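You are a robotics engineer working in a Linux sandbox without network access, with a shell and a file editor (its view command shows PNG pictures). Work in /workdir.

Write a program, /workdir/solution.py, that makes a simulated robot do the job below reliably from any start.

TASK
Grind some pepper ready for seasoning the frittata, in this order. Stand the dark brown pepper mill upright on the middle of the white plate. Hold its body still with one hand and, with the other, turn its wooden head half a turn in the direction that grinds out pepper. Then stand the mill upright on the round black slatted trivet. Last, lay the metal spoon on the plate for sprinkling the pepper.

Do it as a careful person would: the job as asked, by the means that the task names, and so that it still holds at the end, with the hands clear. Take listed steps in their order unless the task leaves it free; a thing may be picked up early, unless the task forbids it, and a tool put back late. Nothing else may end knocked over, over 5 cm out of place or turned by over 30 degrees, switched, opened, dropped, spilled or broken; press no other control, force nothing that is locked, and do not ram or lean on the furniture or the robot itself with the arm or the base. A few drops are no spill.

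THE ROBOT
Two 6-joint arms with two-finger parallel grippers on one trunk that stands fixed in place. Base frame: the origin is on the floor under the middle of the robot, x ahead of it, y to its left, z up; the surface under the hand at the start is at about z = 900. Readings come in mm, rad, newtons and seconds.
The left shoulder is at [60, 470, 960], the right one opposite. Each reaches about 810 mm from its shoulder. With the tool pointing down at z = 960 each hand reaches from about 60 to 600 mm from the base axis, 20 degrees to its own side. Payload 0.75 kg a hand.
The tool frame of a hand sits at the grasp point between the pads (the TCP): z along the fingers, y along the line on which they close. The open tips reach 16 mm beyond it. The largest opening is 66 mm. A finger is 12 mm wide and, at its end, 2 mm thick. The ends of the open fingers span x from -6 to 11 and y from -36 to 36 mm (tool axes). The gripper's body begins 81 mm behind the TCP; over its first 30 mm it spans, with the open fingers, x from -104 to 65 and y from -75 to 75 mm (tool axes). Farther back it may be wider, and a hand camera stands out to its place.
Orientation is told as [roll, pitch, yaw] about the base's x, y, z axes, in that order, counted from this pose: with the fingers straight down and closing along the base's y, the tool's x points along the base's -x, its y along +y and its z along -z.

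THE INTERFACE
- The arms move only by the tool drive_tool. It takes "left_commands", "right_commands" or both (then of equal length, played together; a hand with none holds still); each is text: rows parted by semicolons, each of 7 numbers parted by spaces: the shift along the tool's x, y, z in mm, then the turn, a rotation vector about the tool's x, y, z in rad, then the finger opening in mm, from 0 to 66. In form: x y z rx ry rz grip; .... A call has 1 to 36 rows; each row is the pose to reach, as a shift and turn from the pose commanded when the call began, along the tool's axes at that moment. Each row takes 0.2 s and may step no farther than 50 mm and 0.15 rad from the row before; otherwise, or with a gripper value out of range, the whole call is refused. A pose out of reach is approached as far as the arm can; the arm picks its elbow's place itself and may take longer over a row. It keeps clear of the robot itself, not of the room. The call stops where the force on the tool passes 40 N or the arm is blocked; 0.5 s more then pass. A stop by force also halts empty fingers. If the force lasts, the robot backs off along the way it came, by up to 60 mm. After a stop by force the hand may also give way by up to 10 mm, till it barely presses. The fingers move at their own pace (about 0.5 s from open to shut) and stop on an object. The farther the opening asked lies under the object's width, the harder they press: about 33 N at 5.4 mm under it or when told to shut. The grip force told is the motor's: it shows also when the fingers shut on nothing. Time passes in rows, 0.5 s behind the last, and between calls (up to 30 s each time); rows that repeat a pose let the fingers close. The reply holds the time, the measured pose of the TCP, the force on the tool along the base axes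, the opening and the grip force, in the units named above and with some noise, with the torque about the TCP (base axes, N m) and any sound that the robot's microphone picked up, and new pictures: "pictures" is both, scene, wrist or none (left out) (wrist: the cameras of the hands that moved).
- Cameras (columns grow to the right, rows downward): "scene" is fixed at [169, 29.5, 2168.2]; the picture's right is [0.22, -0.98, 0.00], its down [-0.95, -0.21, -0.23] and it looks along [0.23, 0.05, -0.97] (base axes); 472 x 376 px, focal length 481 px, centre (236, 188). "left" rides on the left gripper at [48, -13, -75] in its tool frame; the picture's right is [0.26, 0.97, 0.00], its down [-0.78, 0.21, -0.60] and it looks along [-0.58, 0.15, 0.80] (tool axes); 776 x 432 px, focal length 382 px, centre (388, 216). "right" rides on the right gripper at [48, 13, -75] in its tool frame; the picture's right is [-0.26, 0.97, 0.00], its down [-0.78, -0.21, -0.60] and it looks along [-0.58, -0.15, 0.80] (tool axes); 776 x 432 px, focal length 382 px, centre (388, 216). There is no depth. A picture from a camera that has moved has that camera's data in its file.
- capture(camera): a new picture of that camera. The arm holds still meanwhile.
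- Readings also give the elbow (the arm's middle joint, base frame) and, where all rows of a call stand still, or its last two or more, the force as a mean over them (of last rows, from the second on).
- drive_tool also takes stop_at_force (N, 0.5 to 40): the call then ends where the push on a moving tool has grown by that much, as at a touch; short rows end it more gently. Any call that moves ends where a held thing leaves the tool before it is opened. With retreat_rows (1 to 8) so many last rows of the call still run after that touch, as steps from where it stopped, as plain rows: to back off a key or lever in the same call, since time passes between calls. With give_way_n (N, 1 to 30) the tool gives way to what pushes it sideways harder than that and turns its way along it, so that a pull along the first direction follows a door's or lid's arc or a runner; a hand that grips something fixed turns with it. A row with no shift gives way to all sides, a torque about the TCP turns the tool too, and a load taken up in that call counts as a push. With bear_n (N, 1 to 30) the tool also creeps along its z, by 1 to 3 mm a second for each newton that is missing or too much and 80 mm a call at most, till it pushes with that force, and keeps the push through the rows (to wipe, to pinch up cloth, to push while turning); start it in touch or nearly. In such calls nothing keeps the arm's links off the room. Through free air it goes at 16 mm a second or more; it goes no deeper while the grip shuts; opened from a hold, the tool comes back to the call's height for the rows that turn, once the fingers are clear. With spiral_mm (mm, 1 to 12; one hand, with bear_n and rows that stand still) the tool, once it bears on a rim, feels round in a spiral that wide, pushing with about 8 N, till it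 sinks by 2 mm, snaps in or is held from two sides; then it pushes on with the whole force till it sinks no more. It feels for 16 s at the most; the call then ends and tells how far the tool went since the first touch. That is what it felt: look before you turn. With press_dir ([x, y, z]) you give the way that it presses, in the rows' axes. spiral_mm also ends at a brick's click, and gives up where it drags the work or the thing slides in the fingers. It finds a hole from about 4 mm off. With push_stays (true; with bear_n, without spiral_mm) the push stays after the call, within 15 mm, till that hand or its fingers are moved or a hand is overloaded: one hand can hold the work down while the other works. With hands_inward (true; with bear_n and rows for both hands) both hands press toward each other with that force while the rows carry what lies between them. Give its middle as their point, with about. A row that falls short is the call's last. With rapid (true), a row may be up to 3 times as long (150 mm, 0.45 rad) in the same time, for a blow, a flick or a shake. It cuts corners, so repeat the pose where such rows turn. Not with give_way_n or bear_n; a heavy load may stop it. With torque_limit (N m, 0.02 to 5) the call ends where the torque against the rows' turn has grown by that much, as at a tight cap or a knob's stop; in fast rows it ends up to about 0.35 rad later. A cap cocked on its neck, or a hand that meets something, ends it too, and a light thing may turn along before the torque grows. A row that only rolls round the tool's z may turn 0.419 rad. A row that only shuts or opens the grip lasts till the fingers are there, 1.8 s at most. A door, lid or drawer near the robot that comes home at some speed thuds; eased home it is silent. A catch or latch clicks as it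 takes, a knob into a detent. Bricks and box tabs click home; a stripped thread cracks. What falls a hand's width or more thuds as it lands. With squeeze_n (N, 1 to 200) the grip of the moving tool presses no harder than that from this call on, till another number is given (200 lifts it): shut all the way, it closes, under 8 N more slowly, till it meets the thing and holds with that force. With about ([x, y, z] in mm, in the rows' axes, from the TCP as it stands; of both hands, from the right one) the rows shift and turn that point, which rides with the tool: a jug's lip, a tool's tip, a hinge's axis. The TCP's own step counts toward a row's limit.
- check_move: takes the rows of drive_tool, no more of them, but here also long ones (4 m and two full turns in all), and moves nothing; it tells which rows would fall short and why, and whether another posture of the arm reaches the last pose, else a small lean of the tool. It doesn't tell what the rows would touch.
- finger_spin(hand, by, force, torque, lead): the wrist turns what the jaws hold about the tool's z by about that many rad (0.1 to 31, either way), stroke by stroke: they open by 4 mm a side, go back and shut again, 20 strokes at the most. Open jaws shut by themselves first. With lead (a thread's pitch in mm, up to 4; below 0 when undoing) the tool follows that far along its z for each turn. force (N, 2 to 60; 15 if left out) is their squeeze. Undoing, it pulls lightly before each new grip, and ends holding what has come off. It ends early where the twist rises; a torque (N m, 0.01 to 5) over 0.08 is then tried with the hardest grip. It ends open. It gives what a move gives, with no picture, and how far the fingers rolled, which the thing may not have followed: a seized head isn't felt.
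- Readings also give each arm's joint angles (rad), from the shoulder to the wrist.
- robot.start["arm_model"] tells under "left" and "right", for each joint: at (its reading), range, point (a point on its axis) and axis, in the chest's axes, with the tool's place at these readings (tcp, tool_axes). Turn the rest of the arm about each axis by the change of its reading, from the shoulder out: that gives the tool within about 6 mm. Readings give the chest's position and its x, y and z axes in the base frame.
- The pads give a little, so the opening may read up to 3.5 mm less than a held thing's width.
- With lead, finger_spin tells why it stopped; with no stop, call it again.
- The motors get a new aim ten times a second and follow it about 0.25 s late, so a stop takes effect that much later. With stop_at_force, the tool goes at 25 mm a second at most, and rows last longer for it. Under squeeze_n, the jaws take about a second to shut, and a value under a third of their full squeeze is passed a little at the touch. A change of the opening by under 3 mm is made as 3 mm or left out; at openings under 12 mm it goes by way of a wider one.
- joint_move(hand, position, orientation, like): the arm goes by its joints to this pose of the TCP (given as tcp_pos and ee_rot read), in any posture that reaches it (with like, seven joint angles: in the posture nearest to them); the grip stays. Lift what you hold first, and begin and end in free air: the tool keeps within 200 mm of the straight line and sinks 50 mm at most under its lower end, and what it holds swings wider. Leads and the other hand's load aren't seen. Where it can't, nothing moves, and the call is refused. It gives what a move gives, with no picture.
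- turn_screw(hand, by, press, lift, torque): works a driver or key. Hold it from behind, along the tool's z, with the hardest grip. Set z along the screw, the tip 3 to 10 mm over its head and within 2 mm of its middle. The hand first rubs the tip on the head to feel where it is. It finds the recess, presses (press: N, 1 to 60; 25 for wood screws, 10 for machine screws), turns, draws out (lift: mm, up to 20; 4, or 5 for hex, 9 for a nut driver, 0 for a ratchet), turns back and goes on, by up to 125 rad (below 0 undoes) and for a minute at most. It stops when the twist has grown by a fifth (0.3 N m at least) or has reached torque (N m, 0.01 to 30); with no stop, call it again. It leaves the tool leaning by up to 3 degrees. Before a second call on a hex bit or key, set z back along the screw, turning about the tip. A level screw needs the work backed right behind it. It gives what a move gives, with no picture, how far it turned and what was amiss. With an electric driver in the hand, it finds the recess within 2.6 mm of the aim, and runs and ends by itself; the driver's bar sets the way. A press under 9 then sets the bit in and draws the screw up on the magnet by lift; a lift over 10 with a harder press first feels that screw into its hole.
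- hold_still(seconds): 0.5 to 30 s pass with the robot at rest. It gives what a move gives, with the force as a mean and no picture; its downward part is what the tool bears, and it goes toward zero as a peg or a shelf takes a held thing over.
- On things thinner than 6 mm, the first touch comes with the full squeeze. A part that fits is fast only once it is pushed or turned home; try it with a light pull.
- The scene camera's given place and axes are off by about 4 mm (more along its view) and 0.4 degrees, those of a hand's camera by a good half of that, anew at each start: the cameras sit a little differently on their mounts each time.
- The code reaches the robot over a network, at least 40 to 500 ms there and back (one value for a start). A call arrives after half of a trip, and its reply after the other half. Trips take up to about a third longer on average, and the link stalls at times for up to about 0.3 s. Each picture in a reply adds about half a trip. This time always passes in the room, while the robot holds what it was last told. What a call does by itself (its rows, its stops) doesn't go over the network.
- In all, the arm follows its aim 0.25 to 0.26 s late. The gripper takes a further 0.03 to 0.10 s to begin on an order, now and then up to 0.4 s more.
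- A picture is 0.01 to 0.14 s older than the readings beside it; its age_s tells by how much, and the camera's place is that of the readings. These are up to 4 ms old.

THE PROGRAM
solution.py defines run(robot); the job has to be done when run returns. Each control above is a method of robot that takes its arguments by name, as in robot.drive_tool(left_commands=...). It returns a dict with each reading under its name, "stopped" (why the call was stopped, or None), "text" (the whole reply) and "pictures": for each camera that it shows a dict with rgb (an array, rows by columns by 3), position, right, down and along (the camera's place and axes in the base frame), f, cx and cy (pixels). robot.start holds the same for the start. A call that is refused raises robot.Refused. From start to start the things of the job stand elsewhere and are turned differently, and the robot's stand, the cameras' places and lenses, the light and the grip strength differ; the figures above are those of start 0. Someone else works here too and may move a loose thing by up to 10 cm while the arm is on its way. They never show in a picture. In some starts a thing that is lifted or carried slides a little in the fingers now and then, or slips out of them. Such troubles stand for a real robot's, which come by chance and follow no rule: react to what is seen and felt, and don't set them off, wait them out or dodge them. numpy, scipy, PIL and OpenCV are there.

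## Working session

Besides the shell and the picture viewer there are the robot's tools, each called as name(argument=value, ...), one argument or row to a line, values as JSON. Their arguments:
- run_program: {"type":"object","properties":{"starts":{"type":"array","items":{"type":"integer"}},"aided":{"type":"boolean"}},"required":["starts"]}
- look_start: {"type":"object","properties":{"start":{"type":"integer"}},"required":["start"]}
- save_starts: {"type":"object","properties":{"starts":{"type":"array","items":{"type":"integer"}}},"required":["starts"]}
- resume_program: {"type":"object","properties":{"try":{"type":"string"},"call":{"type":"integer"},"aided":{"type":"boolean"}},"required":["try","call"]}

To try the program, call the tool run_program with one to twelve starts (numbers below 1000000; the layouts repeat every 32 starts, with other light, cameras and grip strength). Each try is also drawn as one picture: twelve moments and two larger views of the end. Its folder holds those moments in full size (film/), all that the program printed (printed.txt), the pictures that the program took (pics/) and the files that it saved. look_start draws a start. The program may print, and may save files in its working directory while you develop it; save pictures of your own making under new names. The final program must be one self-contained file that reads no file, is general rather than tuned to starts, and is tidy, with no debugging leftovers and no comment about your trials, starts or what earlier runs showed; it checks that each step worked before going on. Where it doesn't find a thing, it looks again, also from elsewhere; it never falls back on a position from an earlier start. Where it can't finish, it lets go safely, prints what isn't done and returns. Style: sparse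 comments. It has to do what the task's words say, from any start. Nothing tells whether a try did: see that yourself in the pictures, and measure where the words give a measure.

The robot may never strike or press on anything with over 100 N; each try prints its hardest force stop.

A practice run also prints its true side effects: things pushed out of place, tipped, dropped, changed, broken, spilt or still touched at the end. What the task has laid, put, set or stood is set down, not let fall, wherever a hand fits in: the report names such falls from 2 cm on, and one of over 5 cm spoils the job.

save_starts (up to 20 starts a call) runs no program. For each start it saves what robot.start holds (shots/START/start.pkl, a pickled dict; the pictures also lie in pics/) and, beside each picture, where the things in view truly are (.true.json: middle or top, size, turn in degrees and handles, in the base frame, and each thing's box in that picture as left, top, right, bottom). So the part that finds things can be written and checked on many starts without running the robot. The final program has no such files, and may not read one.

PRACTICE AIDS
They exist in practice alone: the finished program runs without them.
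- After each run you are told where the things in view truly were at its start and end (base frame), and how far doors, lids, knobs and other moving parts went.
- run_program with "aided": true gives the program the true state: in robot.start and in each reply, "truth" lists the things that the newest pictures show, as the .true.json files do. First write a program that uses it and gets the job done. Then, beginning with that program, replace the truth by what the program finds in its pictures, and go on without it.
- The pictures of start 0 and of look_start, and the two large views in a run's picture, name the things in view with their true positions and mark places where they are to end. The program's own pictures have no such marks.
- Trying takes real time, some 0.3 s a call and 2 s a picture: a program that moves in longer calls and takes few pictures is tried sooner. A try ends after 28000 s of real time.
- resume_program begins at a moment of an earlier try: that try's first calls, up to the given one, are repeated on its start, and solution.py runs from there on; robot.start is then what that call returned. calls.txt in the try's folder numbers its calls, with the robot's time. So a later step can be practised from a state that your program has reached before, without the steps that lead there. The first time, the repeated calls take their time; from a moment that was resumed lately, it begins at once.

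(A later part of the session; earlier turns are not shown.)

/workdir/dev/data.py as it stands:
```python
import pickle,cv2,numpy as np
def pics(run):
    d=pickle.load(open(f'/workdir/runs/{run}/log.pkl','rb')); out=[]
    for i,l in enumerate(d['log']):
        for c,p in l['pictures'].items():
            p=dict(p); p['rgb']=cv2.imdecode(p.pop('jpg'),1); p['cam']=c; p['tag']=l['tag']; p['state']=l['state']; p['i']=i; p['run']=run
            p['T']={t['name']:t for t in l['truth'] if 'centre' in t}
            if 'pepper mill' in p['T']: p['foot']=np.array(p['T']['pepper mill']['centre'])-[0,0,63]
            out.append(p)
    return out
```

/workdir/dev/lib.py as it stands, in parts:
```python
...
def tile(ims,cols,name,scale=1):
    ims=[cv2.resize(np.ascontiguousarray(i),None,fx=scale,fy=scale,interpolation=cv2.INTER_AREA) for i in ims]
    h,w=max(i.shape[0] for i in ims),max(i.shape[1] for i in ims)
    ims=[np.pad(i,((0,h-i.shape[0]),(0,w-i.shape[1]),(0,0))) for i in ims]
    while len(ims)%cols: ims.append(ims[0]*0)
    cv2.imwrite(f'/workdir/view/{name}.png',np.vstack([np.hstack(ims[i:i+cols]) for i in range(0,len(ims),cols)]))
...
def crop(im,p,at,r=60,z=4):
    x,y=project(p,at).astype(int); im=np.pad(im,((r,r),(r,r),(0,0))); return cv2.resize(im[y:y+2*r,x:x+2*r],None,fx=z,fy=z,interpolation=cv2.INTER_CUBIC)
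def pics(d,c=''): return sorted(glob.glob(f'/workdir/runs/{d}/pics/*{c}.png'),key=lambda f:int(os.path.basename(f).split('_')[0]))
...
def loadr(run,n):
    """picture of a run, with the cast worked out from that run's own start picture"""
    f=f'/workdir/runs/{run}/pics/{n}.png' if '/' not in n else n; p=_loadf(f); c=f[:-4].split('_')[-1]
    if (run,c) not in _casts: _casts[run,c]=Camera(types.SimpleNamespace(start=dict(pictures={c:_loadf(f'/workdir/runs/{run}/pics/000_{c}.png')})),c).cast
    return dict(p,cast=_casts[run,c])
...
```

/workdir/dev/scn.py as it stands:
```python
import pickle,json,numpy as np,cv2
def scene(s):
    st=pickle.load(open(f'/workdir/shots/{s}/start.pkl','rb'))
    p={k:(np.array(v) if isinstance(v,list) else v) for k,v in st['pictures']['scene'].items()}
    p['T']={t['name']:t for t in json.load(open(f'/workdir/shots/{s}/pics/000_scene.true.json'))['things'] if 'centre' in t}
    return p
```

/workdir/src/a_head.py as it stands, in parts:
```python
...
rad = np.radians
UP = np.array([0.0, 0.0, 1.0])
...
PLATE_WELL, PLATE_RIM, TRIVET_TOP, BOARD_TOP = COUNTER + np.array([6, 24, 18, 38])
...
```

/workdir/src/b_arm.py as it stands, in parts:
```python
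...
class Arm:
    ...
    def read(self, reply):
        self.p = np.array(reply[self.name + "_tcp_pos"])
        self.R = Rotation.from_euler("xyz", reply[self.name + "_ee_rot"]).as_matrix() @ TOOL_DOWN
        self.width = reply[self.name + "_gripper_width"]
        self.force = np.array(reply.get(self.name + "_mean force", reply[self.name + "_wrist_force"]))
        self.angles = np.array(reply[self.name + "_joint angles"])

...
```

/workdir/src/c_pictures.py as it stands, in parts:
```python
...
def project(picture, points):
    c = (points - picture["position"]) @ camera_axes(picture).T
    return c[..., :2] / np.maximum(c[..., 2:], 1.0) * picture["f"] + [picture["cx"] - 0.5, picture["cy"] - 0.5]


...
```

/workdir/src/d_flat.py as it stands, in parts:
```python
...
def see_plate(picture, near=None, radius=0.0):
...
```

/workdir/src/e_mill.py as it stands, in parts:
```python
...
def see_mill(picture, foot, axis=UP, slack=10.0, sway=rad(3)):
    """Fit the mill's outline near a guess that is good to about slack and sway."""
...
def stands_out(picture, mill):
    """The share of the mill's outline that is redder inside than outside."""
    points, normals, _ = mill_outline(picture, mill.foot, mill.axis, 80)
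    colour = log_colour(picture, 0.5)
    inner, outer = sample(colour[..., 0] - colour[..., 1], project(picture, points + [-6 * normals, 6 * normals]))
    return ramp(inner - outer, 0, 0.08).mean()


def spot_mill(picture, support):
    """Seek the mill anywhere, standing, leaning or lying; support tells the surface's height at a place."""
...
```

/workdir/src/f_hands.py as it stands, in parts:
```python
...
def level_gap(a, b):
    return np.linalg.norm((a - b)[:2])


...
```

```bash
cd /workdir && sed -n 700,1135p solution.py
```

```text
    The fingers stand beside the holding hand rather than over it, as far as the lean allows.
    """
    p = mill.foot + HEAD * mill.axis
    most = np.arcsin(rad(12) / max(lean, rad(12)))
    roll = np.clip(wrap(arm.bearing(p) - holder.bearing(p) - np.pi), -most, most)
    R = turn(-twist * mill.axis) @ turn(np.cross(UP, mill.axis)) @ aim(arm.bearing(p), lean, roll)
    return p - back * R[:, 2], R


def sight_mill(arm, guess, slack=4, sway=rad(1.5)):
    """The mill as the hand's camera places it, which is what the fingers have to go by."""
    picture, best = arm.look(), Mill(None)
    for factor in (1, 2, 0.5):
        mill = see_mill(picture, guess.foot, guess.axis, slack * factor, sway * np.sqrt(factor))
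        best = max(best, mill, key=lambda fit: fit.score)
        if best.score > 0.55:
            break
    if best.score < (0.45 if slack > 8 else 0.3):
        raise Failed("the mill is not where it was")
    return best


def survey_mill(arm, guess, lean):
    """Look at the whole standing mill from a little way off."""
    yaw = arm.bearing(guess.foot)
    lean = min(lean, arm.steepest(guess.foot - 150 * heading(yaw)))
    drop = rad(54) - lean
    arm.move(guess.foot + 120 * UP - 150 * (np.cos(drop) * heading(yaw) - np.sin(drop) * UP), aim(yaw, lean))
    mill = sight_mill(arm, guess, 14, rad(3.5))
    if not upright(mill):
        raise Failed("the mill is not standing")
    return mill


def close_in(arm, thing, pose_at, leeway, sight=sight_mill):
    """Go to a pose that depends on a thing's place, and correct it by sight."""
    for _ in range(3):
        arm.move(*pose_at(thing), step=12)
        thing = sight(arm, thing)
        p, R = pose_at(thing)
        miss = abs((p - arm.p) @ R) / leeway
        if miss.max() < 1 and np.linalg.norm(rotvec(R.T @ arm.R)) < rad(3):
            break
    if miss.max() > 2.5:
        raise Failed("the hand could not be lined up")
    return thing


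def take_waist(arm, mill, pose_at):
    mill = close_in(arm, mill, lambda mill: pose_at(mill, 55), [8, 4, 10])
    mill = close_in(arm, mill, lambda mill: pose_at(mill, 0), [4, 2.5, 4])
    arm.grip()
    arm.relax()
    if not 30 < arm.width < 48:
        raise Failed("the fingers did not close on the mill's waist")
    return mill


def grasp_standing(arm, guess, lean):
    """Take the standing mill from the side; gives the mill as it stood."""
    def pose_at(mill, back):
        p, R = side_pose(arm, waist_grasp(lean), mill)
        p = p - back * R[:, 2]
        excess = max(0.0, lean - arm.steepest(p)) if back else 0.0
        return p, turn(excess * R[:, 1]) @ R

    return take_waist(arm, survey_mill(arm, guess, rad(55)), pose_at)


def lying_pose(mill, lean, tilt, back):
    """The tool pose over the fallen mill's waist from which it can be swung upright to this lean."""
    R = turn(tilt * mill.axis) @ aim(np.arctan2(mill.axis[1], mill.axis[0]), lean - np.arccos(mill.axis[2]))
    return mill.foot + WAIST * mill.axis - (16 * abs(tilt) + back) * R[:, 2], R


def plan_lying(arm, mill):
    """The least strain at which the arm can take the fallen mill, with its lean and tilt."""
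    return min((max(*arm.strain(*lying_pose(mill, lean, tilt, 20)), 0.98) + 0.03 * (abs(tilt) + lean), lean, tilt)
               for lean in rad([68, 73, 78]) for tilt in rad([0, -9, 9, -18, 18]))


def grasp_lying(arm, mill, lean, tilt):
    """Take the fallen mill from above; gives the mill as it lay."""
    p, R = lying_pose(mill, lean, tilt, 120)
    arm.move(p + 40 * UP, R)
    arm.move(p - 50 * mill.axis, R)
    return take_waist(arm, sight_mill(arm, mill, 14, rad(6)), lambda mill, back: lying_pose(mill, lean, tilt, back))


def feel_grasp(arm, grasp):
    """How the mill sits in the hand now."""
    if arm.width < 20:
        raise Failed("the mill slipped out of the hand")
    mill = sight_mill(arm, Mill(arm.p + arm.R @ grasp.foot, arm.R @ grasp.axis), 5, rad(4))
    return Mill((mill.foot - arm.p) @ arm.R, mill.axis @ arm.R, mill.score)


def twist_head(arm, mill, stroke):
    """Grip the head and turn it clockwise about the mill's axis; gives how far the hand went."""
    arm.grip()
    arm.relax()
    if not 44 < arm.width < 57:
        raise Failed("the fingers did not close on the mill's head")
    p, R = arm.p, arm.R
    head = mill.foot + HEAD * mill.axis
    head = head + R[:, 1] * ((p - head) @ R[:, 1])
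    swings = [turn(-angle * mill.axis) for angle in np.linspace(0, stroke, 16)[1:]]
    arm.follow([(head + S @ (p - head), S @ R) for S in swings], learn=False)
    turned = -rotvec(arm.R @ R.T) @ mill.axis
    arm.relax()
    arm.release()
    return turned


# ---------------------------------------------------------------- handling the spoon

SPOON_NECK, SPOON_SQUEEZE = 9.0, 14  # the flat part of the handle would roll over between the fingers

# Half a turn of the hand or none, its lean along the spoon, and how far from the spoon's middle it grips.
Pinch = namedtuple("Pinch", "flip lean along")


def outside_rim(spoon, plate, shape):
    """How far a shape on the spoon, given by places along it and half widths, stays outside the plate."""
    along, across, _ = turn([0, 0, -spoon.yaw]) @ (plate - spoon.place)
    return min(np.hypot(u - along, v - abs(across)) for u, v in shape) - PLATE_RADIUS


def finger_room(spoon, plate, along):
    return outside_rim(spoon, plate, [(along - 18, 26), (along, 26), (along + 18, 26)])


def lies_over(picture, spoon, plate):
    """Whether the spoon shows against the plate where the two overlap."""
    axis = np.r_[spoon.place[:2], PLATE_RIM] + np.arange(-88, 89, 2)[:, None] * heading(spoon.yaw)
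    axis = axis[np.linalg.norm(axis - plate, axis=1) < PLATE_RADIUS - 14]
    if len(axis) < 3:
        return False
    light = log_colour(picture, 0.5).mean(-1)
    white = np.median(sample(light, project(picture, plate + [[110 * heading(a) for a in np.arange(0, 6.28, 0.1)]])))
    strip = axis[:, None] + np.arange(-8, 9, 2)[:, None] * heading(spoon.yaw + np.pi / 2)
    return np.median(sample(light, project(picture, strip)).min(1)) < white - 0.2


def sight_spoon(arm, guess, slack=3):
    picture, best = arm.look(), Seen(None, 0.0)
    starts = [(guess, slack, rad(2.5)), (guess, max(slack, 6), rad([8, 8, 2.5]))]
    if slack > 8:
        rough = see_spoon(picture, guess.place[2], guess.place, 45, guess.yaw + rad(np.arange(-12, 13, 2)), 1.5)
        starts = [(start._replace(pitch=a, cover=guess.cover), slack, rad([3, 3, 4]))
                  for a in rad([0, -12, 12]) for start in (rough, guess)]
    for start in starts:
        best = max(best, fit_spoon(picture, *start), key=lambda fit: fit.score)
        if best.score > 0.72:
            break
    if best.score < (0.5 if slack > 8 else 0.4):
        raise Failed("the spoon is not where it was")
    return best


def spoon_pose(spoon, pinch, above=0.0):
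    """The tool pose with the finger tips on either side of the handle."""
    R = aim(spoon.yaw + pinch.flip, pinch.lean)
    return spoon.place + pinch.along * heading(spoon.yaw) + (2 + above) * UP - 7 * R[:, 2], R


def grasp_spoon(arm, spoon, pinch, ground):
    """Take the spoon, lining the hand up well clear of the height ground."""
    def hover(spoon):
        p, R = spoon_pose(spoon, pinch, 18)
        return np.r_[p[:2], max(p[2], ground + 27)], R

    p, R = hover(spoon)
    arm.move(np.r_[spoon.place[:2], p[2] + 28] - (100 if pinch.flip else 40) * heading(spoon.yaw + pinch.flip), R)
    spoon = sight_spoon(arm, spoon, 6)
    arm.opening = 32.0
    close_in(arm, spoon, hover, [6, 2.5, 8], sight_spoon)
    if not arm.lower(55):
        raise Failed("the fingers did not get down to the spoon")
    arm.grip(SPOON_SQUEEZE)
    if not 1.5 < arm.width < 16:
        raise Failed("the fingers did not close on the spoon's handle")


# ---------------------------------------------------------------- the job

class Job:
    def __init__(self, robot):
        self.robot = robot
        self.arms = Arm(robot, "left"), Arm(robot, "right")
        self.places, self.empty, self.before = {}, [], None
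        self.scene = Camera(robot, "scene").look
        self.turned = 0.0

    def views(self, first):
        """Views of the counter: the scene camera's, the same with the arms swung aside, then the hands'."""
        yield [first]
        self.clear()
        for arm in self.arms:
            arm.swing(rad(70))
        pictures = [self.scene()]
        for arm in self.arms:
            arm.swing(0)
        yield pictures
        pictures = []
        for arm in self.arms:
            for angle in rad([-45, 0]):
                arm.swing(angle)
                pictures.append(arm.look())
        yield pictures

    def find(self, name, picture):
        see, least = {"plate": (see_plate, 0.35), "trivet": (see_trivet, 0.35), "spoon": (self.spot_spoon, 0.4),
                      "mill": (lambda picture: spot_mill(picture, lambda p: self.support(picture, p)), 0.32)}[name]
        for pictures in self.views(picture):
            fits = [fit for fit in map(see, pictures)
                    if fit.score > least and sum(level_gap(fit[0], p) < 5 for p in self.empty) < 2]
            if fits:
                found = max(fits, key=lambda fit: fit.score)
                self.places[name] = found[0]
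                return found
        raise Failed(f"the {name} was not found")

    def spot_spoon(self, picture):
        """The spoon on the plate, on the counter, or wherever it has got to since it was first seen."""
        plate = self.places["plate"]
        fits = [see_spoon(picture, PLATE_WELL + 14, plate, 70), see_spoon(picture, COUNTER + SPOON_MIDDLE)]
        if self.before:
            if level_gap(picture["position"], self.before["position"]) < 1:
                moved = see_spoon(picture, COUNTER + 17, before=self.before)
                fits.append(moved._replace(score=0.15 + 0.85 * moved.score))
            first = self.places["free"]
            fits = [fit for fit in fits if fit.score > 0
                    and level_gap(first, fit.place) + level_gap(fit.place, plate) < level_gap(first, plate) + 280]
        return max(fits, key=lambda fit: fit.score, default=Seen(None, 0.0))

    def support(self, picture, p):
        """Height of what a thing at p rests on."""
        for name, radius, height in (("plate", 130, PLATE_WELL), ("trivet", 85, TRIVET_TOP)):
            if name in self.places and level_gap(p, self.places[name]) < radius:
                return height
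        ring = np.array([[np.r_[p[:2], BOARD_TOP] + 55 * heading(a) for a in np.arange(0, 6.28, 0.1)]])
        colour = sample(log_colour(picture, 1), project(picture, ring))[0]
        wood = (colour[:, 1] - colour[:, 2] > 0.25) & (colour[:, 0] - colour[:, 1] < 0.34)
        return BOARD_TOP if wood.mean() > 0.2 else COUNTER

    def arm_for(self, mill, goal):
        """The arm that is best placed to bring the mill to the goal, with the other one out of its way."""
        def effort(arm):
            if not upright(mill):
                return plan_lying(arm, mill)
            return arm.distance(mill.foot) > REACH, max(arm.distance(mill.foot), arm.distance(goal))

        arm, other = sorted(self.arms, key=effort)
        other.park()
        return arm

    def stand_mill(self, name):
        """Stand the mill on the middle of the plate or the trivet, unless it is there."""
        for leeway in {"plate": (14, 14, 22, 32), "trivet": (25, 25, 35, 45)}[name]:
            picture = self.scene()
            goal = self.find(name, picture).place
            mill = self.find("mill", picture)
            if upright(mill) and level_gap(mill.foot, goal) < leeway:
                return
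            arm = self.arm_for(mill, goal)
            self.carry_mill(arm, mill, name if arm.distance(goal) < REACH else "plate")
        raise Failed(f"the mill would not stand on the {name}")

    def carry_mill(self, arm, mill, name):
        see, height = {"plate": (see_plate, PLATE_WELL), "trivet": (see_trivet, TRIVET_TOP)}[name]
        goal = self.places[name]
        foot = np.r_[goal[:2], PLATE_RIM + 30]
        lifted = np.r_[mill.foot[:2] + 30 * unit(goal - mill.foot)[:2], max(mill.foot[2] + 30, foot[2])]
        if upright(mill):
            lean = arm.lean_for(lambda a: [(p + WAIST * UP, aim(arm.bearing(p), a)) for p in (mill.foot, lifted, foot)],
                                rad(62), rad(76))
            seen = grasp_standing(arm, mill, lean)
        else:
            _, lean, tilt = plan_lying(arm, mill)
            seen = grasp_lying(arm, mill, lean, tilt)
        error, plumb = seen.foot - mill.foot, seen.axis if mill.axis[2] > np.cos(rad(3)) else UP
        grasp = feel_grasp(arm, waist_grasp(lean))

        # The arm's own errors turn with it about its shoulder.
        def pose(foot):
            swing = turn([0, 0, arm.bearing(foot) - arm.bearing(mill.foot)])
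            return side_pose(arm, grasp, Mill(foot + swing @ error, swing @ plumb))

        arm.laden = True
        arm.move(arm.p + 14 * UP, arm.R, step=5)
        if upright(mill):
            arm.move(*pose(lifted), step=10)
        else:
            arm.move(np.r_[arm.p[:2], foot[2] + WAIST + 20], arm.R, step=15)
            p, R = pose(foot + 20 * UP)
            arm.move((p + arm.p) / 2, aim(arm.bearing((p + arm.p) / 2), rad(20)), step=15)
            arm.move(p, R, step=10)
        grasp = feel_grasp(arm, grasp)
        for _ in range(4):
            arm.move(*pose(foot), step=18)
            grasp = feel_grasp(arm, grasp)
            picture = self.scene()
            seen = see(picture, goal, 130)
            if seen.score > 0.2:
                goal = self.places[name] = seen.place
            hanging = see_mill(picture, foot, UP, np.array([12, 12, 0]), rad(2))
            miss = goal - foot - ramp(hanging.score, 0.35, 0.7) * (hanging.foot - foot)
            foot[:2] += miss[:2]
            if np.linalg.norm(miss[:2]) < 15:
                break
        arm.move(*pose(np.r_[foot[:2], height + 14]), step=8)
        if not arm.lower(45):
            raise Failed(f"the mill did not come to rest on the {name}")
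        arm.release()
        arm.withdraw()
        survey_mill(arm, Mill(np.r_[goal[:2], height]), rad(40))

    def grind(self):
        self.stand_mill("plate")
        foot = self.places["mill"]
        turner, holder = sorted(self.arms, key=lambda arm: arm.distance(foot))
        survey = survey_mill(turner, Mill(foot), rad(20))
        grasp_standing(holder, Mill(foot), rad(78))
        mill = sight_mill(turner, survey, 5, rad(2))
        swing = HALF_TURN / 6
        lean = turner.lean_for(lambda a: [head_pose(turner, holder, mill, a, twist, 35) for twist in (-swing, swing)],
                               0, rad(35))

        def pose(mill, twist, back=0.0):
            return head_pose(turner, holder, mill, lean, twist, back)

        # The fingers pass on either side of the nut, and only then turn round it.
        turner.move(pose(mill, 0, 48)[0], aim(turner.bearing(foot), lean))
        mill = close_in(turner, mill, lambda mill: pose(mill, -swing, 45), [4, 3, 10])
        for _ in range(6):
            left = HALF_TURN - self.turned
            stroke = left / np.ceil(left / (2.2 * swing))
            mill = close_in(turner, mill, lambda mill: pose(mill, -stroke / 2), [2.5, 2, 3])
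            self.turned += twist_head(turner, mill, stroke)
            if HALF_TURN - self.turned < rad(5):
                return self.clear()
            turner.follow([pose(mill, twist) for twist in np.linspace(stroke, 0, 10) - stroke / 2])
        raise Failed("the head did not go round")

    def lay_spoon(self):
        """Lay the spoon on the plate, unless it is there."""
        arm = self.arms[1]
        for _ in range(4):
            self.clear()
            picture = self.scene()
            plate = self.find("plate", picture).place
            spoon = self.find("spoon", picture)
            if level_gap(spoon.place, plate) < 45:
                return
            if not self.before:
                self.before, self.places["free"] = picture, spoon.place
            room = min(outside_rim(spoon, plate, SPOON_SHAPE[:, :2]), finger_room(spoon, plate, SPOON_NECK))
            tucked = room < 10 and not lies_over(picture, spoon, plate)
            flip = np.pi * (np.cos(spoon.yaw - arm.bearing(spoon.place)) < 0)
            arm.move(spoon.place - 95 * heading(spoon.yaw + flip) + 120 * UP, aim(spoon.yaw + flip, rad(10)))
            self.empty.append(spoon.place)
            seen = sight_spoon(arm, spoon._replace(cover=plate - spoon.place) if tucked else spoon, 10)
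            self.empty.pop()
            (self.free_spoon if tucked else self.carry_spoon)(arm, spoon, seen, flip, plate)
        raise Failed("the spoon would not lie on the plate")

    def free_spoon(self, arm, spoon, seen, flip, plate):
        """Slide the spoon out from under the plate's rim, toward where it first lay."""
        along = max((SPOON_NECK, -4, 20, -30, -50, -70), key=lambda u: min(finger_room(spoon, plate, u), 4))
        grasp_spoon(arm, seen, Pinch(flip, rad(10), along), PLATE_RIM)
        way = (self.places["free"] - spoon.place + 20 * unit(spoon.place - plate)) * [1, 1, 0]
        arm.move(arm.p + 70 * unit(way) + 4 * UP, arm.R, step=8)
        arm.release(32.0)

    def carry_spoon(self, arm, spoon, seen, flip, plate):
        error = np.clip(seen.place - spoon.place, [-25, -25, -4], [25, 25, 10])

        # A spoon that lies across the plate's rim is taken by its free end, and hangs lower.
        beyond = level_gap(spoon.place, plate) - PLATE_RADIUS
        along, rise = (-28.0, 66) if abs(beyond) < 35 else (SPOON_NECK, 44)

        def over(plate, lean, height):
            yaw = arm.bearing(plate)
            place = np.r_[plate[:2], COUNTER + SPOON_MIDDLE + height]
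            place += turn([0, 0, yaw - arm.bearing(spoon.place)]) @ error
            p, R = spoon_pose(Seen(place, yaw + flip), Pinch(flip, lean, along))
            return p - heading(yaw) * np.clip(700 * (arm.stretch(p, R) - STRETCH - 0.01), 0, 22), R

        lean = arm.lean_for(lambda a: [over(plate, a, rise)], rad(10), rad(45))
        grasp_spoon(arm, seen, Pinch(flip, lean, along), PLATE_RIM if beyond < 45 else COUNTER)
        arm.laden = True
        arm.move(arm.p + 44 * UP, arm.R, step=10)
        arm.move(*over(plate, lean, rise), step=18)
        again = see_plate(self.scene(), plate, 130)
        arm.move(*over(again.place if again.score > 0.2 else plate, lean, 32), step=10)
        if not arm.lower(50):
            raise Failed("the spoon did not come to rest on the plate")
        arm.release(32.0)

    def clear(self):
        """Set down what the hands hold and take them out of the way, the upper one first."""
        for arm in sorted(self.arms, key=lambda arm: -arm.p[2]):
            if arm.laden:
                arm.relax()
                if arm.width > 1:
                    arm.lower(120)
            if arm.opening == 0:
                arm.release()
            if not arm.parked():
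                arm.withdraw()
                arm.opening = OPEN
                arm.park()

    def attempt(self, step, tries=5):
        for _ in range(tries):
            try:
                step()
                return True
            except (Failed, ValueError, self.robot.Refused) as why:
                print(f"Setback: {why}.")
                if step != self.clear:
                    self.attempt(self.clear, 3)
        return False


def run(robot):
    job = Job(robot)
    steps = [("grinding pepper over the plate", job.grind),
             ("standing the mill on the trivet", lambda: job.stand_mill("trivet")),
             ("laying the spoon on the plate", job.lay_spoon),
             ("checking that the mill still stands on the trivet", lambda: job.stand_mill("trivet")),
             ("taking the hands away", job.clear)]
    while steps and job.attempt(steps[0][1]):
        steps.pop(0)
    print("Not done: " + "; ".join(name for name, _ in steps) + "." if steps else "Done.")
```

```bash
cd /workdir && cat > dev/t_mid2.py <<'E'
exec(open('/workdir/dev/lib.py').read())
import json,os,multiprocessing as mp
def load(f):
    p={k:(np.array(v) if isinstance(v,list) else v) for k,v in json.load(open(f[:-4]+'.json')).items()}; p['rgb']=cv2.imread(f)[...,::-1].copy(); return p
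def one(d):
    F=sorted(glob.glob(d+'/pics/*.png')); out=[]
    for f in F:
        if 'scene' not in f: continue
        p=load(f); pl=see_plate(p)
        if pl.score<.2: out.append(f'{os.path.basename(f)[:3]}:noplate'); continue
        m=see_mill(p,np.r_[pl.place[:2],PLATE_WELL],UP,np.array([12,12,3]),rad(.5))
        out.append(f'{os.path.basename(f)[:3]}:p{pl.score:.2f} m{m.score:.2f} s{stands_out(p,m):.2f} {level_gap(m.foot,pl.place):.0f}mm')
    return d[14:],len(F),out
for r in mp.Pool(2).map(one,sorted(glob.glob(f'/workdir/runs/{sys.argv[1]}_*'))): print(r[0],r[1],' | '.join(r[2][:5]))
E
python3 dev/t_mid2.py 045
```

```text
045_start1024 40 000:p0.90 m0.00 s0.01 17mm | 003:p0.90 m0.00 s0.01 17mm | 022:p0.80 m0.45 s0.91 13mm | 038:p0.82 m0.65 s1.00 3mm | 101:p0.90 m0.61 s1.00 4mm
045_start1025 42 000:p0.73 m0.00 s0.02 18mm | 003:p0.73 m0.00 s0.02 16mm | 029:p0.63 m0.48 s0.98 8mm | 046:p0.73 m0.50 s1.00 1mm | 106:p0.73 m0.51 s1.00 5mm
045_start1026 42 000:p0.81 m0.00 s0.01 15mm | 003:p0.81 m0.00 s0.01 15mm | 021:p0.64 m0.57 s0.93 9mm | 039:p0.81 m0.62 s1.00 3mm | 100:p0.81 m0.59 s1.00 4mm
045_start1027 50 000:p0.90 m0.00 s0.02 2mm | 003:p0.90 m0.00 s0.02 1mm | 022:p0.76 m0.40 s0.52 25mm | 036:p0.90 m0.74 s1.00 21mm | 056:p0.80 m0.68 s0.97 18mm
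045_start1028 44 000:p0.91 m0.00 s0.01 3mm | 003:p0.91 m0.00 s0.01 4mm | 022:p0.81 m0.50 s0.96 14mm | 039:p0.91 m0.51 s1.00 3mm | 110:p0.91 m0.55 s1.00 4mm
045_start1029 46 000:p0.81 m0.00 s0.01 2mm | 003:p0.81 m0.00 s0.01 3mm | 021:p0.70 m0.51 s0.97 16mm | 038:p0.80 m0.63 s1.00 1mm | 108:p0.81 m0.63 s1.00 4mm
045_start1030 43 000:p0.89 m0.00 s0.02 0mm | 003:p0.89 m0.00 s0.01 0mm | 024:p0.79 m0.66 s0.99 7mm | 042:p0.85 m0.76 s1.00 9mm | 109:p0.89 m0.77 s1.00 10mm
045_start1031 46 000:p0.73 m0.00 s0.01 6mm | 003:p0.73 m0.00 s0.01 6mm | 024:p0.68 m0.64 s0.97 15mm | 041:p0.73 m0.69 s1.00 4mm | 112:p0.73 m0.68 s1.00 7mm
045_start1032 52 000:p0.82 m0.00 s0.02 0mm | 003:p0.82 m0.00 s0.02 0mm | 022:p0.71 m0.17 s0.70 4mm | 034:p0.82 m0.25 s1.00 18mm | 052:p0.72 m0.30 s0.96 13mm
045_start1033 45 000:p0.81 m0.00 s0.03 8mm | 003:p0.81 m0.00 s0.02 9mm | 024:p0.66 m0.71 s0.92 16mm | 042:p0.81 m0.68 s1.00 3mm | 109:p0.81 m0.70 s1.00 5mm
045_start1034 40 000:p0.94 m0.00 s0.00 7mm | 003:p0.94 m0.00 s0.01 6mm | 022:p0.79 m0.57 s0.95 10mm | 039:p0.94 m0.60 s1.00 3mm | 099:p0.93 m0.62 s1.00 4mm
045_start1035 44 000:p0.89 m0.00 s0.02 19mm | 003:p0.89 m0.00 s0.01 17mm | 024:p0.73 m0.51 s1.00 7mm | 043:p0.89 m0.51 s1.00 7mm | 108:p0.89 m0.43 s1.00 8mm
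```

```bash
cd /workdir && cat > dev/t_mid3.py <<'E'
exec(open('/workdir/dev/lib.py').read())
import json,os
def load(f):
    p={k:(np.array(v) if isinstance(v,list) else v) for k,v in json.load(open(f[:-4]+'.json')).items()}; p['rgb']=cv2.imread(f)[...,::-1].copy(); return p
ims=[]
for d in sys.argv[1:]:
    d='/workdir/runs/'+d
    for f in sorted(glob.glob(d+'/pics/*scene*.png'))[1:9]:
        p=load(f); pl=see_plate(p)
        m=see_mill(p,np.r_[pl.place[:2],PLATE_WELL],UP,np.array([12,12,3]),rad(.5))
        s=spot_mill(p,lambda q: PLATE_WELL)
        print(d[-4:],os.path.basename(f),f'plate {pl.place[:2].round()} {pl.score:.2f} see {m.score:.2f} {level_gap(m.foot,pl.place):.0f}mm; spot {s.score:.2f}', None if s.foot is None else (s.foot.round(), round(level_gap(s.foot,pl.place))))
        x,y=project(p,pl.place).astype(int)
        im=cv2.resize(p['rgb'][y-50:y+50,x-50:x+50,::-1],None,fx=3,fy=3,interpolation=cv2.INTER_CUBIC)
        cv2.putText(im,d[-4:]+' '+os.path.basename(f)[:3],(5,20),0,.6,(0,255,0),2); ims.append(im)
tile(ims,4,'mid3')
E
python3 dev/t_mid3.py 045_start1032 045_start1027
```

```text
1032 003_scene.png plate [ 391. -148.] 0.82 see 0.00 0mm; spot 0.55 (array([ 608., -138.,  908.]), 217)
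1032 022_scene.png plate [ 391. -147.] 0.71 see 0.17 4mm; spot 0.26 (array([ 401., -182.,  915.]), 37)
1032 034_scene.png plate [ 391. -148.] 0.82 see 0.25 18mm; spot 0.32 (array([ 419., -167.,  912.]), 34)
1032 052_scene.png plate [ 391. -147.] 0.72 see 0.30 13mm; spot 0.31 (array([ 405., -186.,  912.]), 41)
1032 070_scene.png plate [ 391. -148.] 0.82 see 0.25 2mm; spot 0.31 (array([ 402., -176.,  911.]), 30)
1032 135_scene.png plate [ 391. -148.] 0.82 see 0.24 3mm; spot 0.30 (array([ 400., -175.,  911.]), 29)
1032 152_scene.png plate [ 391. -148.] 0.82 see 0.00 0mm; spot 0.33 (array([325., 158., 909.]), 313)
1032 167_scene.png plate [ 392. -148.] 0.73 see 0.00 0mm; spot 0.33 (array([334., 155., 910.]), 309)
1027 003_scene.png plate [ 362. -222.] 0.90 see 0.00 1mm; spot 0.71 (array([ 596., -150.,  907.]), 245)
1027 022_scene.png plate [ 363. -221.] 0.76 see 0.40 25mm; spot 0.43 (array([ 349., -241.,  912.]), 24)
1027 036_scene.png plate [ 362. -222.] 0.90 see 0.74 21mm; spot 0.75 (array([ 347., -237.,  903.]), 22)
1027 056_scene.png plate [ 363. -221.] 0.80 see 0.68 18mm; spot 0.67 (array([ 353., -236.,  910.]), 18)
1027 076_scene.png plate [ 362. -222.] 0.90 see 0.73 2mm; spot 0.72 (array([ 364., -221.,  903.]), 2)
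1027 136_scene.png plate [ 362. -222.] 0.90 see 0.70 1mm; spot 0.70 (array([ 363., -222.,  903.]), 1)
1027 153_scene.png plate [ 363. -222.] 0.66 see 0.00 6mm; spot 0.63 (array([445., 102., 907.]), 335)
1027 169_scene.png plate [ 363. -222.] 0.64 see 0.00 18mm; spot 0.68 (array([449., 107., 907.]), 341)
```

View /workdir/view/mid3.png

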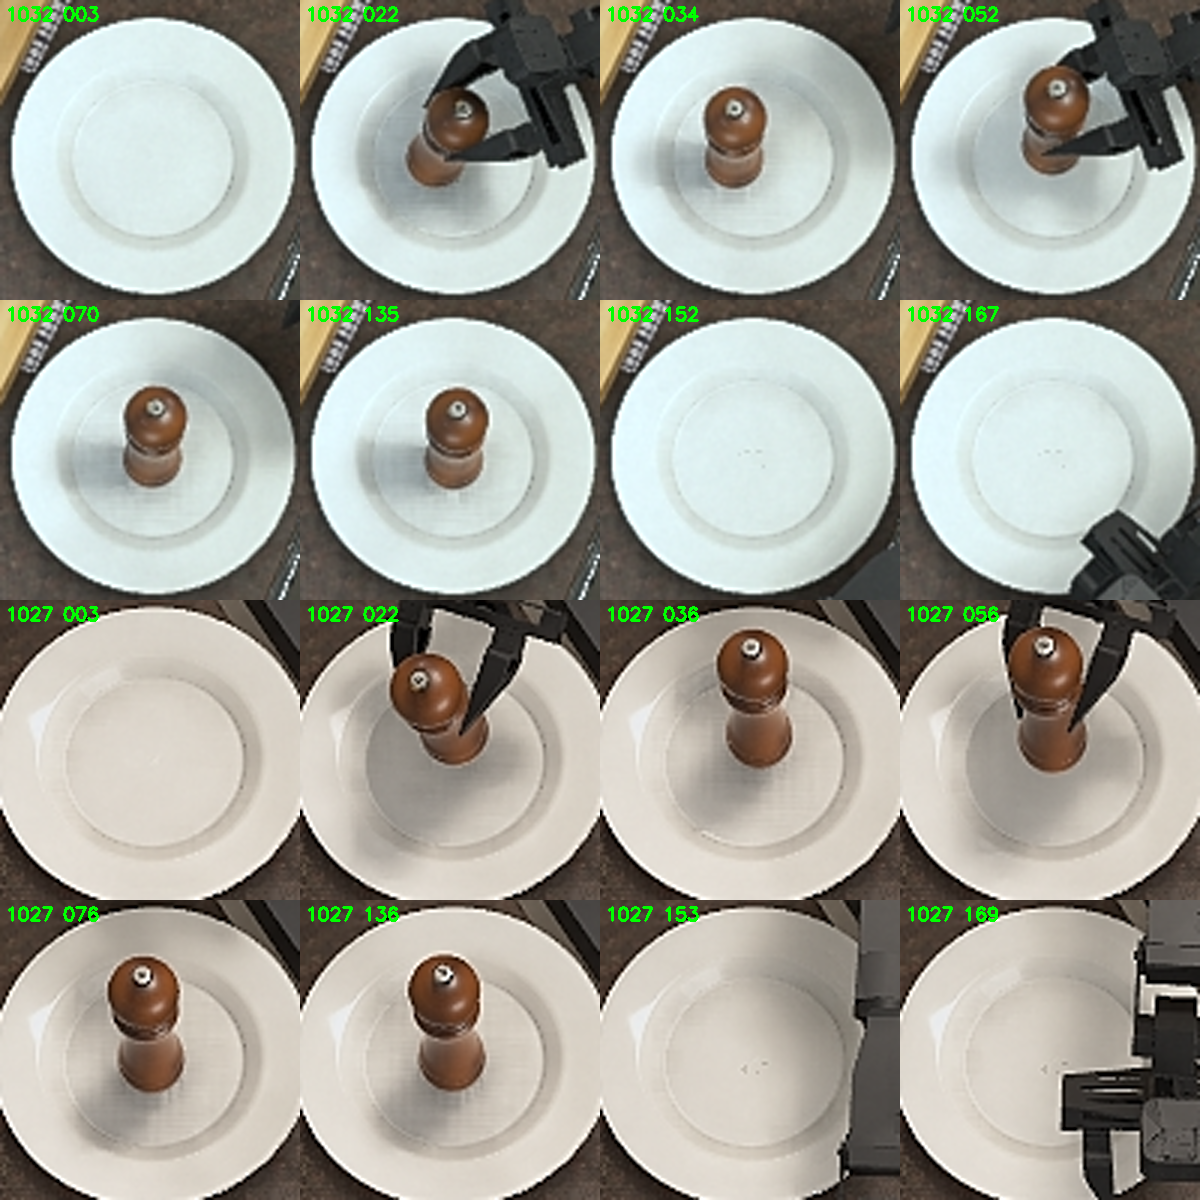

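```bash
cd /workdir && grep -n "class Camera" -A32 solution.py; sed -n 1,60p dev/lib.py
```

```text
426:class Camera:
427-    """Takes pictures, balanced so that the counter has the same hue in all of them."""
428-
429-    def __init__(self, robot, name):
430-        self.robot, self.name = robot, name
431-        view = TopView(robot.start["pictures"][name], COUNTER, step=5)
432-        hues = -np.diff(view.blur(view.colour, 8)[view.allowed & view.shown & (view.points[..., 0] < 450)])
433-        red, yellow = np.clip(np.median(hues[hues[:, 0] >= np.median(hues[:, 0])], axis=0) - COUNTER_HUE, -0.15, 0.15)
434-        self.cast = np.array([red, 0, -yellow])
435-
436-    def look(self):
437-        return dict(self.robot.capture(camera=self.name)["pictures"][self.name], cast=self.cast)
438-
439-
440-def share(mask):
441-    return mask / mask.sum()
442-
443-
444-def see_plate(picture, near=None, radius=0.0):
445-    view = TopView(picture, PLATE_RIM, near, radius)
446-    light = view.colour.mean(-1)
447-    edge = np.clip((view.blur(light, 2) - view.blur(light, 8)) / 0.15, -1, 1)
448-
449-    def rim(u, v):
450-        r = np.hypot(u, v) - PLATE_RADIUS
451-        kernel = -r * np.exp(-0.5 * (r / 4) ** 2)
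452-        return kernel / abs(kernel).sum()
453-
454-    return view.match(edge, rim, 146, [0.0])
455-
456-
457-def see_trivet(picture, near=None, radius=0.0):
458-    view = TopView(picture, TRIVET_TOP, near, radius)
import sys,glob,time; sys.path.insert(0,'/workdir/dev')
from scn import *
from data import *
exec(''.join(open(f).read() for f in sorted(glob.glob('/workdir/src/*.py'))))
np.set_printoptions(precision=1,suppress=True,linewidth=220)
def draw(p,m,col=(0,255,0),im=None):
    im=p['rgb'][...,::-1].copy() if im is None else im
    for q in project(p,mill_outline(p,m.foot,m.axis,200)[0]): cv2.circle(im,tuple(np.round(q).astype(int).tolist()),1,col,-1)
    return im
def tile(ims,cols,name,scale=1):
    ims=[cv2.resize(np.ascontiguousarray(i),None,fx=scale,fy=scale,interpolation=cv2.INTER_AREA) for i in ims]
    h,w=max(i.shape[0] for i in ims),max(i.shape[1] for i in ims)
    ims=[np.pad(i,((0,h-i.shape[0]),(0,w-i.shape[1]),(0,0))) for i in ims]
    while len(ims)%cols: ims.append(ims[0]*0)
    cv2.imwrite(f'/workdir/view/{name}.png',np.vstack([np.hstack(ims[i:i+cols]) for i in range(0,len(ims),cols)]))
def draw_spoon(p,s,col=(0,255,0),im=None):
    im=p['rgb'][...,::-1].copy() if im is None else im
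    ring=(np.r_[SPOON_SHAPE, SPOON_SHAPE[-2::-1] * [1, -1, 1]] - [0, 0, SPOON_MIDDLE])@turn([0,0,s.yaw]).T+s.place
    cv2.polylines(im,[np.round(project(p,ring)).astype(np.int32)],False,col,1)
    return im
import json,os
def loadf(f):
    p={k:(np.array(v) if isinstance(v,list) else v) for k,v in json.load(open(f[:-4]+'.json')).items()}; p['rgb']=cv2.imread(f)[...,::-1].copy(); return p
def crop(im,p,at,r=60,z=4):
    x,y=project(p,at).astype(int); im=np.pad(im,((r,r),(r,r),(0,0))); return cv2.resize(im[y:y+2*r,x:x+2*r],None,fx=z,fy=z,interpolation=cv2.INTER_CUBIC)
def pics(d,c=''): return sorted(glob.glob(f'/workdir/runs/{d}/pics/*{c}.png'),key=lambda f:int(os.path.basename(f).split('_')[0]))
import types
_casts={}
def cast_of(s,c):
    if (s,c) not in _casts:
        st=pickle.load(open(f'/workdir/shots/{s}/start.pkl','rb'))
        st['pictures']={n:{k:(np.array(v) if isinstance(v,list) else v) for k,v in p.items()} for n,p in st['pictures'].items()}
        _casts[s,c]=Camera(types.SimpleNamespace(start=st),c).cast
    return _casts[s,c]
_loadf=loadf
def loadf(f):
    p=_loadf(f); s=f.split('_start')[1].split('/')[0]; c=f[:-4].split('_')[-1]
    if os.path.exists(f'/workdir/shots/{s}'): p['cast']=cast_of(s,c)
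    return p
_scene=scene
def scene(s): return dict(_scene(s),cast=cast_of(s,'scene'))
def loadr(run,n):
    """picture of a run, with the cast worked out from that run's own start picture"""
    f=f'/workdir/runs/{run}/pics/{n}.png' if '/' not in n else n; p=_loadf(f); c=f[:-4].split('_')[-1]
    if (run,c) not in _casts: _casts[run,c]=Camera(types.SimpleNamespace(start=dict(pictures={c:_loadf(f'/workdir/runs/{run}/pics/000_{c}.png')})),c).cast
    return dict(p,cast=_casts[run,c])
def fakejob():
    job=Job.__new__(Job); job.places,job.empty,job.before={},[],None; job.views=lambda first:[[first]]; return job
```

```bash
cd /workdir && cat > dev/t_mid.py <<'E'
exec(open('/workdir/dev/lib.py').read())
import multiprocessing as mp
def one(d):
    run=os.path.basename(d); out=[]; seen=[]; after=None
    for f in pics(run,'scene'):
        p=loadr(run,f); pl=see_plate(p)
        if pl.score<.35: continue
        m=see_mill(p,np.r_[pl.place[:2],PLATE_WELL],UP,np.array([12,12,3]),rad(.5))
        if m.score*stands_out(p,m)>.4: out.append(f'{os.path.basename(f)[:3]}:{level_gap(m.foot,pl.place):.0f}mm'); seen.append((p,pl))
    p,pl=seen[-1]
    im=crop(p['rgb'][...,::-1].copy(),p,pl.place,50,3); cv2.putText(im,run[-4:],(5,20),0,.6,(0,255,0),2)
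    return run,out,im
R=mp.Pool(2).map(one,sorted(glob.glob(f'/workdir/runs/{sys.argv[1]}_*')))
for r in R: print(r[0],r[1])
tile([r[2] for r in R],4,'mid')
E
python3 dev/t_mid.py 045
```

```text
045_start1024 ['022:13mm', '038:3mm', '101:4mm']
045_start1025 ['029:8mm', '046:1mm', '106:5mm']
045_start1026 ['021:9mm', '039:3mm', '100:4mm']
045_start1027 ['036:21mm', '056:18mm', '076:2mm', '136:1mm']
045_start1028 ['022:14mm', '039:3mm', '110:4mm']
045_start1029 ['021:16mm', '038:1mm', '108:4mm']
045_start1030 ['024:7mm', '042:9mm', '109:10mm']
045_start1031 ['024:15mm', '041:4mm', '112:7mm']
045_start1032 ['034:18mm', '070:1mm', '135:3mm']
045_start1033 ['024:16mm', '042:3mm', '109:5mm']
045_start1034 ['022:10mm', '039:3mm', '099:4mm']
045_start1035 ['024:7mm', '043:7mm', '108:8mm']
```

View /workdir/view/mid.png

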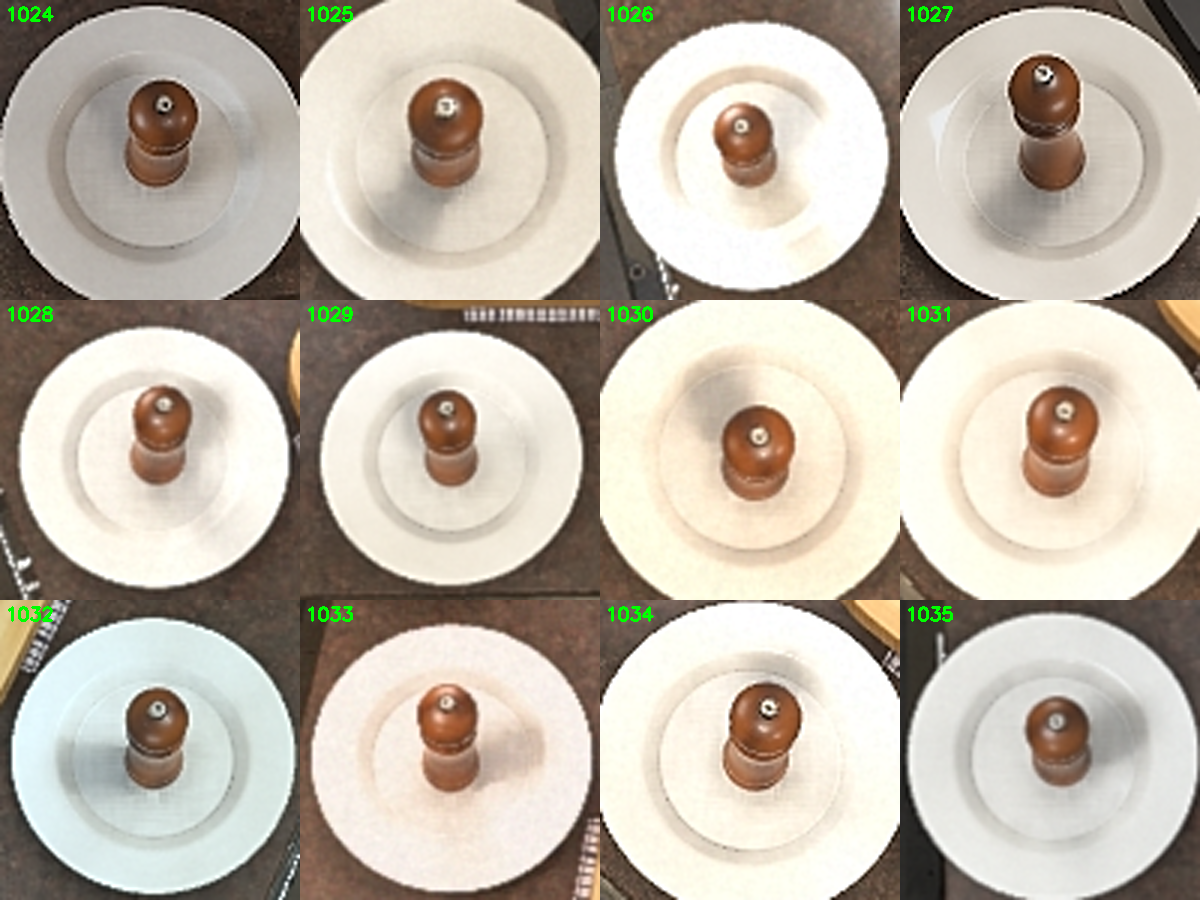

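View /workdir/runs/045_start1032/film.png

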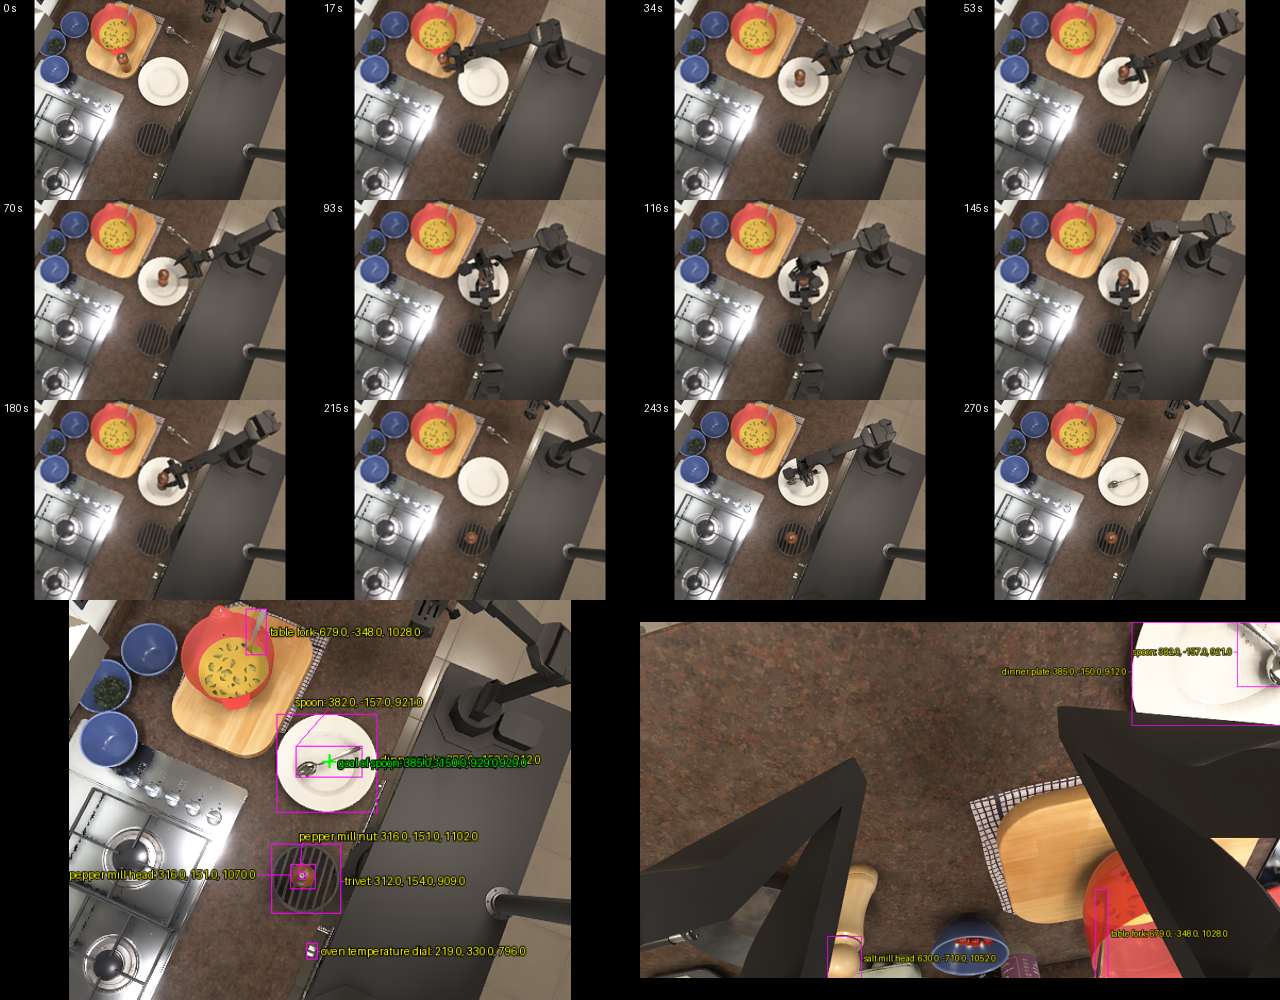

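```bash
cd /workdir && cat > /tmp/a.py <<'E'
exec(open('/workdir/dev/lib.py').read())
ims=[]
for run in ('045_start1027','045_start1032'):
    F=[f for f in pics(run) if 'scene' not in f and 3<int(os.path.basename(f)[:3])<40]
    print([os.path.basename(f) for f in F])
    for f in F[-6:]:
        im=cv2.imread(f); cv2.putText(im,run[-4:]+' '+os.path.basename(f),(5,30),0,1,(0,255,0),2); ims.append(im)
tile(ims,3,'a',.55)
E
python3 /tmp/a.py; sed -n 1,40p runs/045_start1027/calls.txt | cut -c1-150; sed -n 660,700p solution.py
```

```text
['006_right.png', '008_right.png', '011_right.png', '014_right.png', '018_right.png', '021_right.png', '035_right.png', '038_right.png']
['006_right.png', '008_right.png', '011_right.png', '014_right.png', '018_right.png', '021_right.png', '033_right.png', '036_right.png', '039_right.png']
1 0.9 s joint_move
2 1.8 s joint_move
3 2.1 s capture
4 7.7 s drive_tool
5 8.0 s capture
6 11.1 s drive_tool
7 11.3 s capture
8 13.6 s drive_tool
9 13.9 s capture
10 16.2 s drive_tool
11 17.4 s drive_tool
12 17.6 s capture
13 19.5 s drive_tool
14 21.5 s drive_tool
15 21.7 s capture
16 25.4 s drive_tool
17 25.6 s capture
18 26.1 s capture
19 28.2 s drive_tool
20 29.6 s drive_tool
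21 30.9 s drive_tool
22 32.3 s drive_tool
23 33.6 s drive_tool
24 34.8 s drive_tool
25 37.1 s drive_tool
26 39.3 s drive_tool
27 41.4 s drive_tool
28 43.5 s drive_tool
29 43.8 s capture
30 44.5 s capture
31 47.6 s drive_tool
32 47.9 s capture
33 51.3 s drive_tool
34 51.6 s capture
35 53.9 s drive_tool
36 54.1 s capture
37 55.6 s drive_tool
38 55.9 s capture
39 58.2 s drive_tool
40 59.4 s drive_tool
        middle = eye + ray * (ground + 28 - eye[2]) / ray[2]
        along = np.linalg.svd(spots - spots.mean(0), full_matrices=False)[2][0]
        for axis in (along, -along):
            fits.append(fit(0.95, middle - 90 * axis, axis, np.array([12, 12, 8]), rad([5, 5, 8])))
        best = max(best, *fits, key=lambda mill: mill.score)
    return best


# ---------------------------------------------------------------- handling the mill

WAIST, HEAD = 80.0, 154.0


def level_gap(a, b):
    return np.linalg.norm((a - b)[:2])


def waist_grasp(lean):
    """The mill in the tool's axes when it is held at its waist with this lean."""
    axis = -np.array([np.sin(lean), 0, np.cos(lean)])
    return Mill(-WAIST * axis, axis)


def side_pose(arm, grasp, mill):
    """The tool pose, in the arm's own plane, at which a mill held like grasp comes to be at mill."""
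    p = mill.foot + WAIST * mill.axis
    for _ in range(3):
        yaw = arm.bearing(p)
        ahead, aside, up = turn([0, 0, -yaw]) @ mill.axis
        x, y, z = grasp.axis
        swing = np.arcsin(np.clip(aside / np.hypot(x, y), -1, 1))
        lean = np.arctan2(np.hypot(x, y) * np.cos(swing), -z) - np.arctan2(ahead, up)
        R = aim(yaw, lean, wrap(np.pi - swing - np.arctan2(y, x)))
        p = mill.foot - R @ grasp.foot
    return p, R


def head_pose(arm, holder, mill, lean, twist, back=0.0):
    """The tool pose on the mill's head, turned clockwise about the mill's axis by twist.

    The fingers stand beside the holding hand rather than over it, as far as the lean allows.
```

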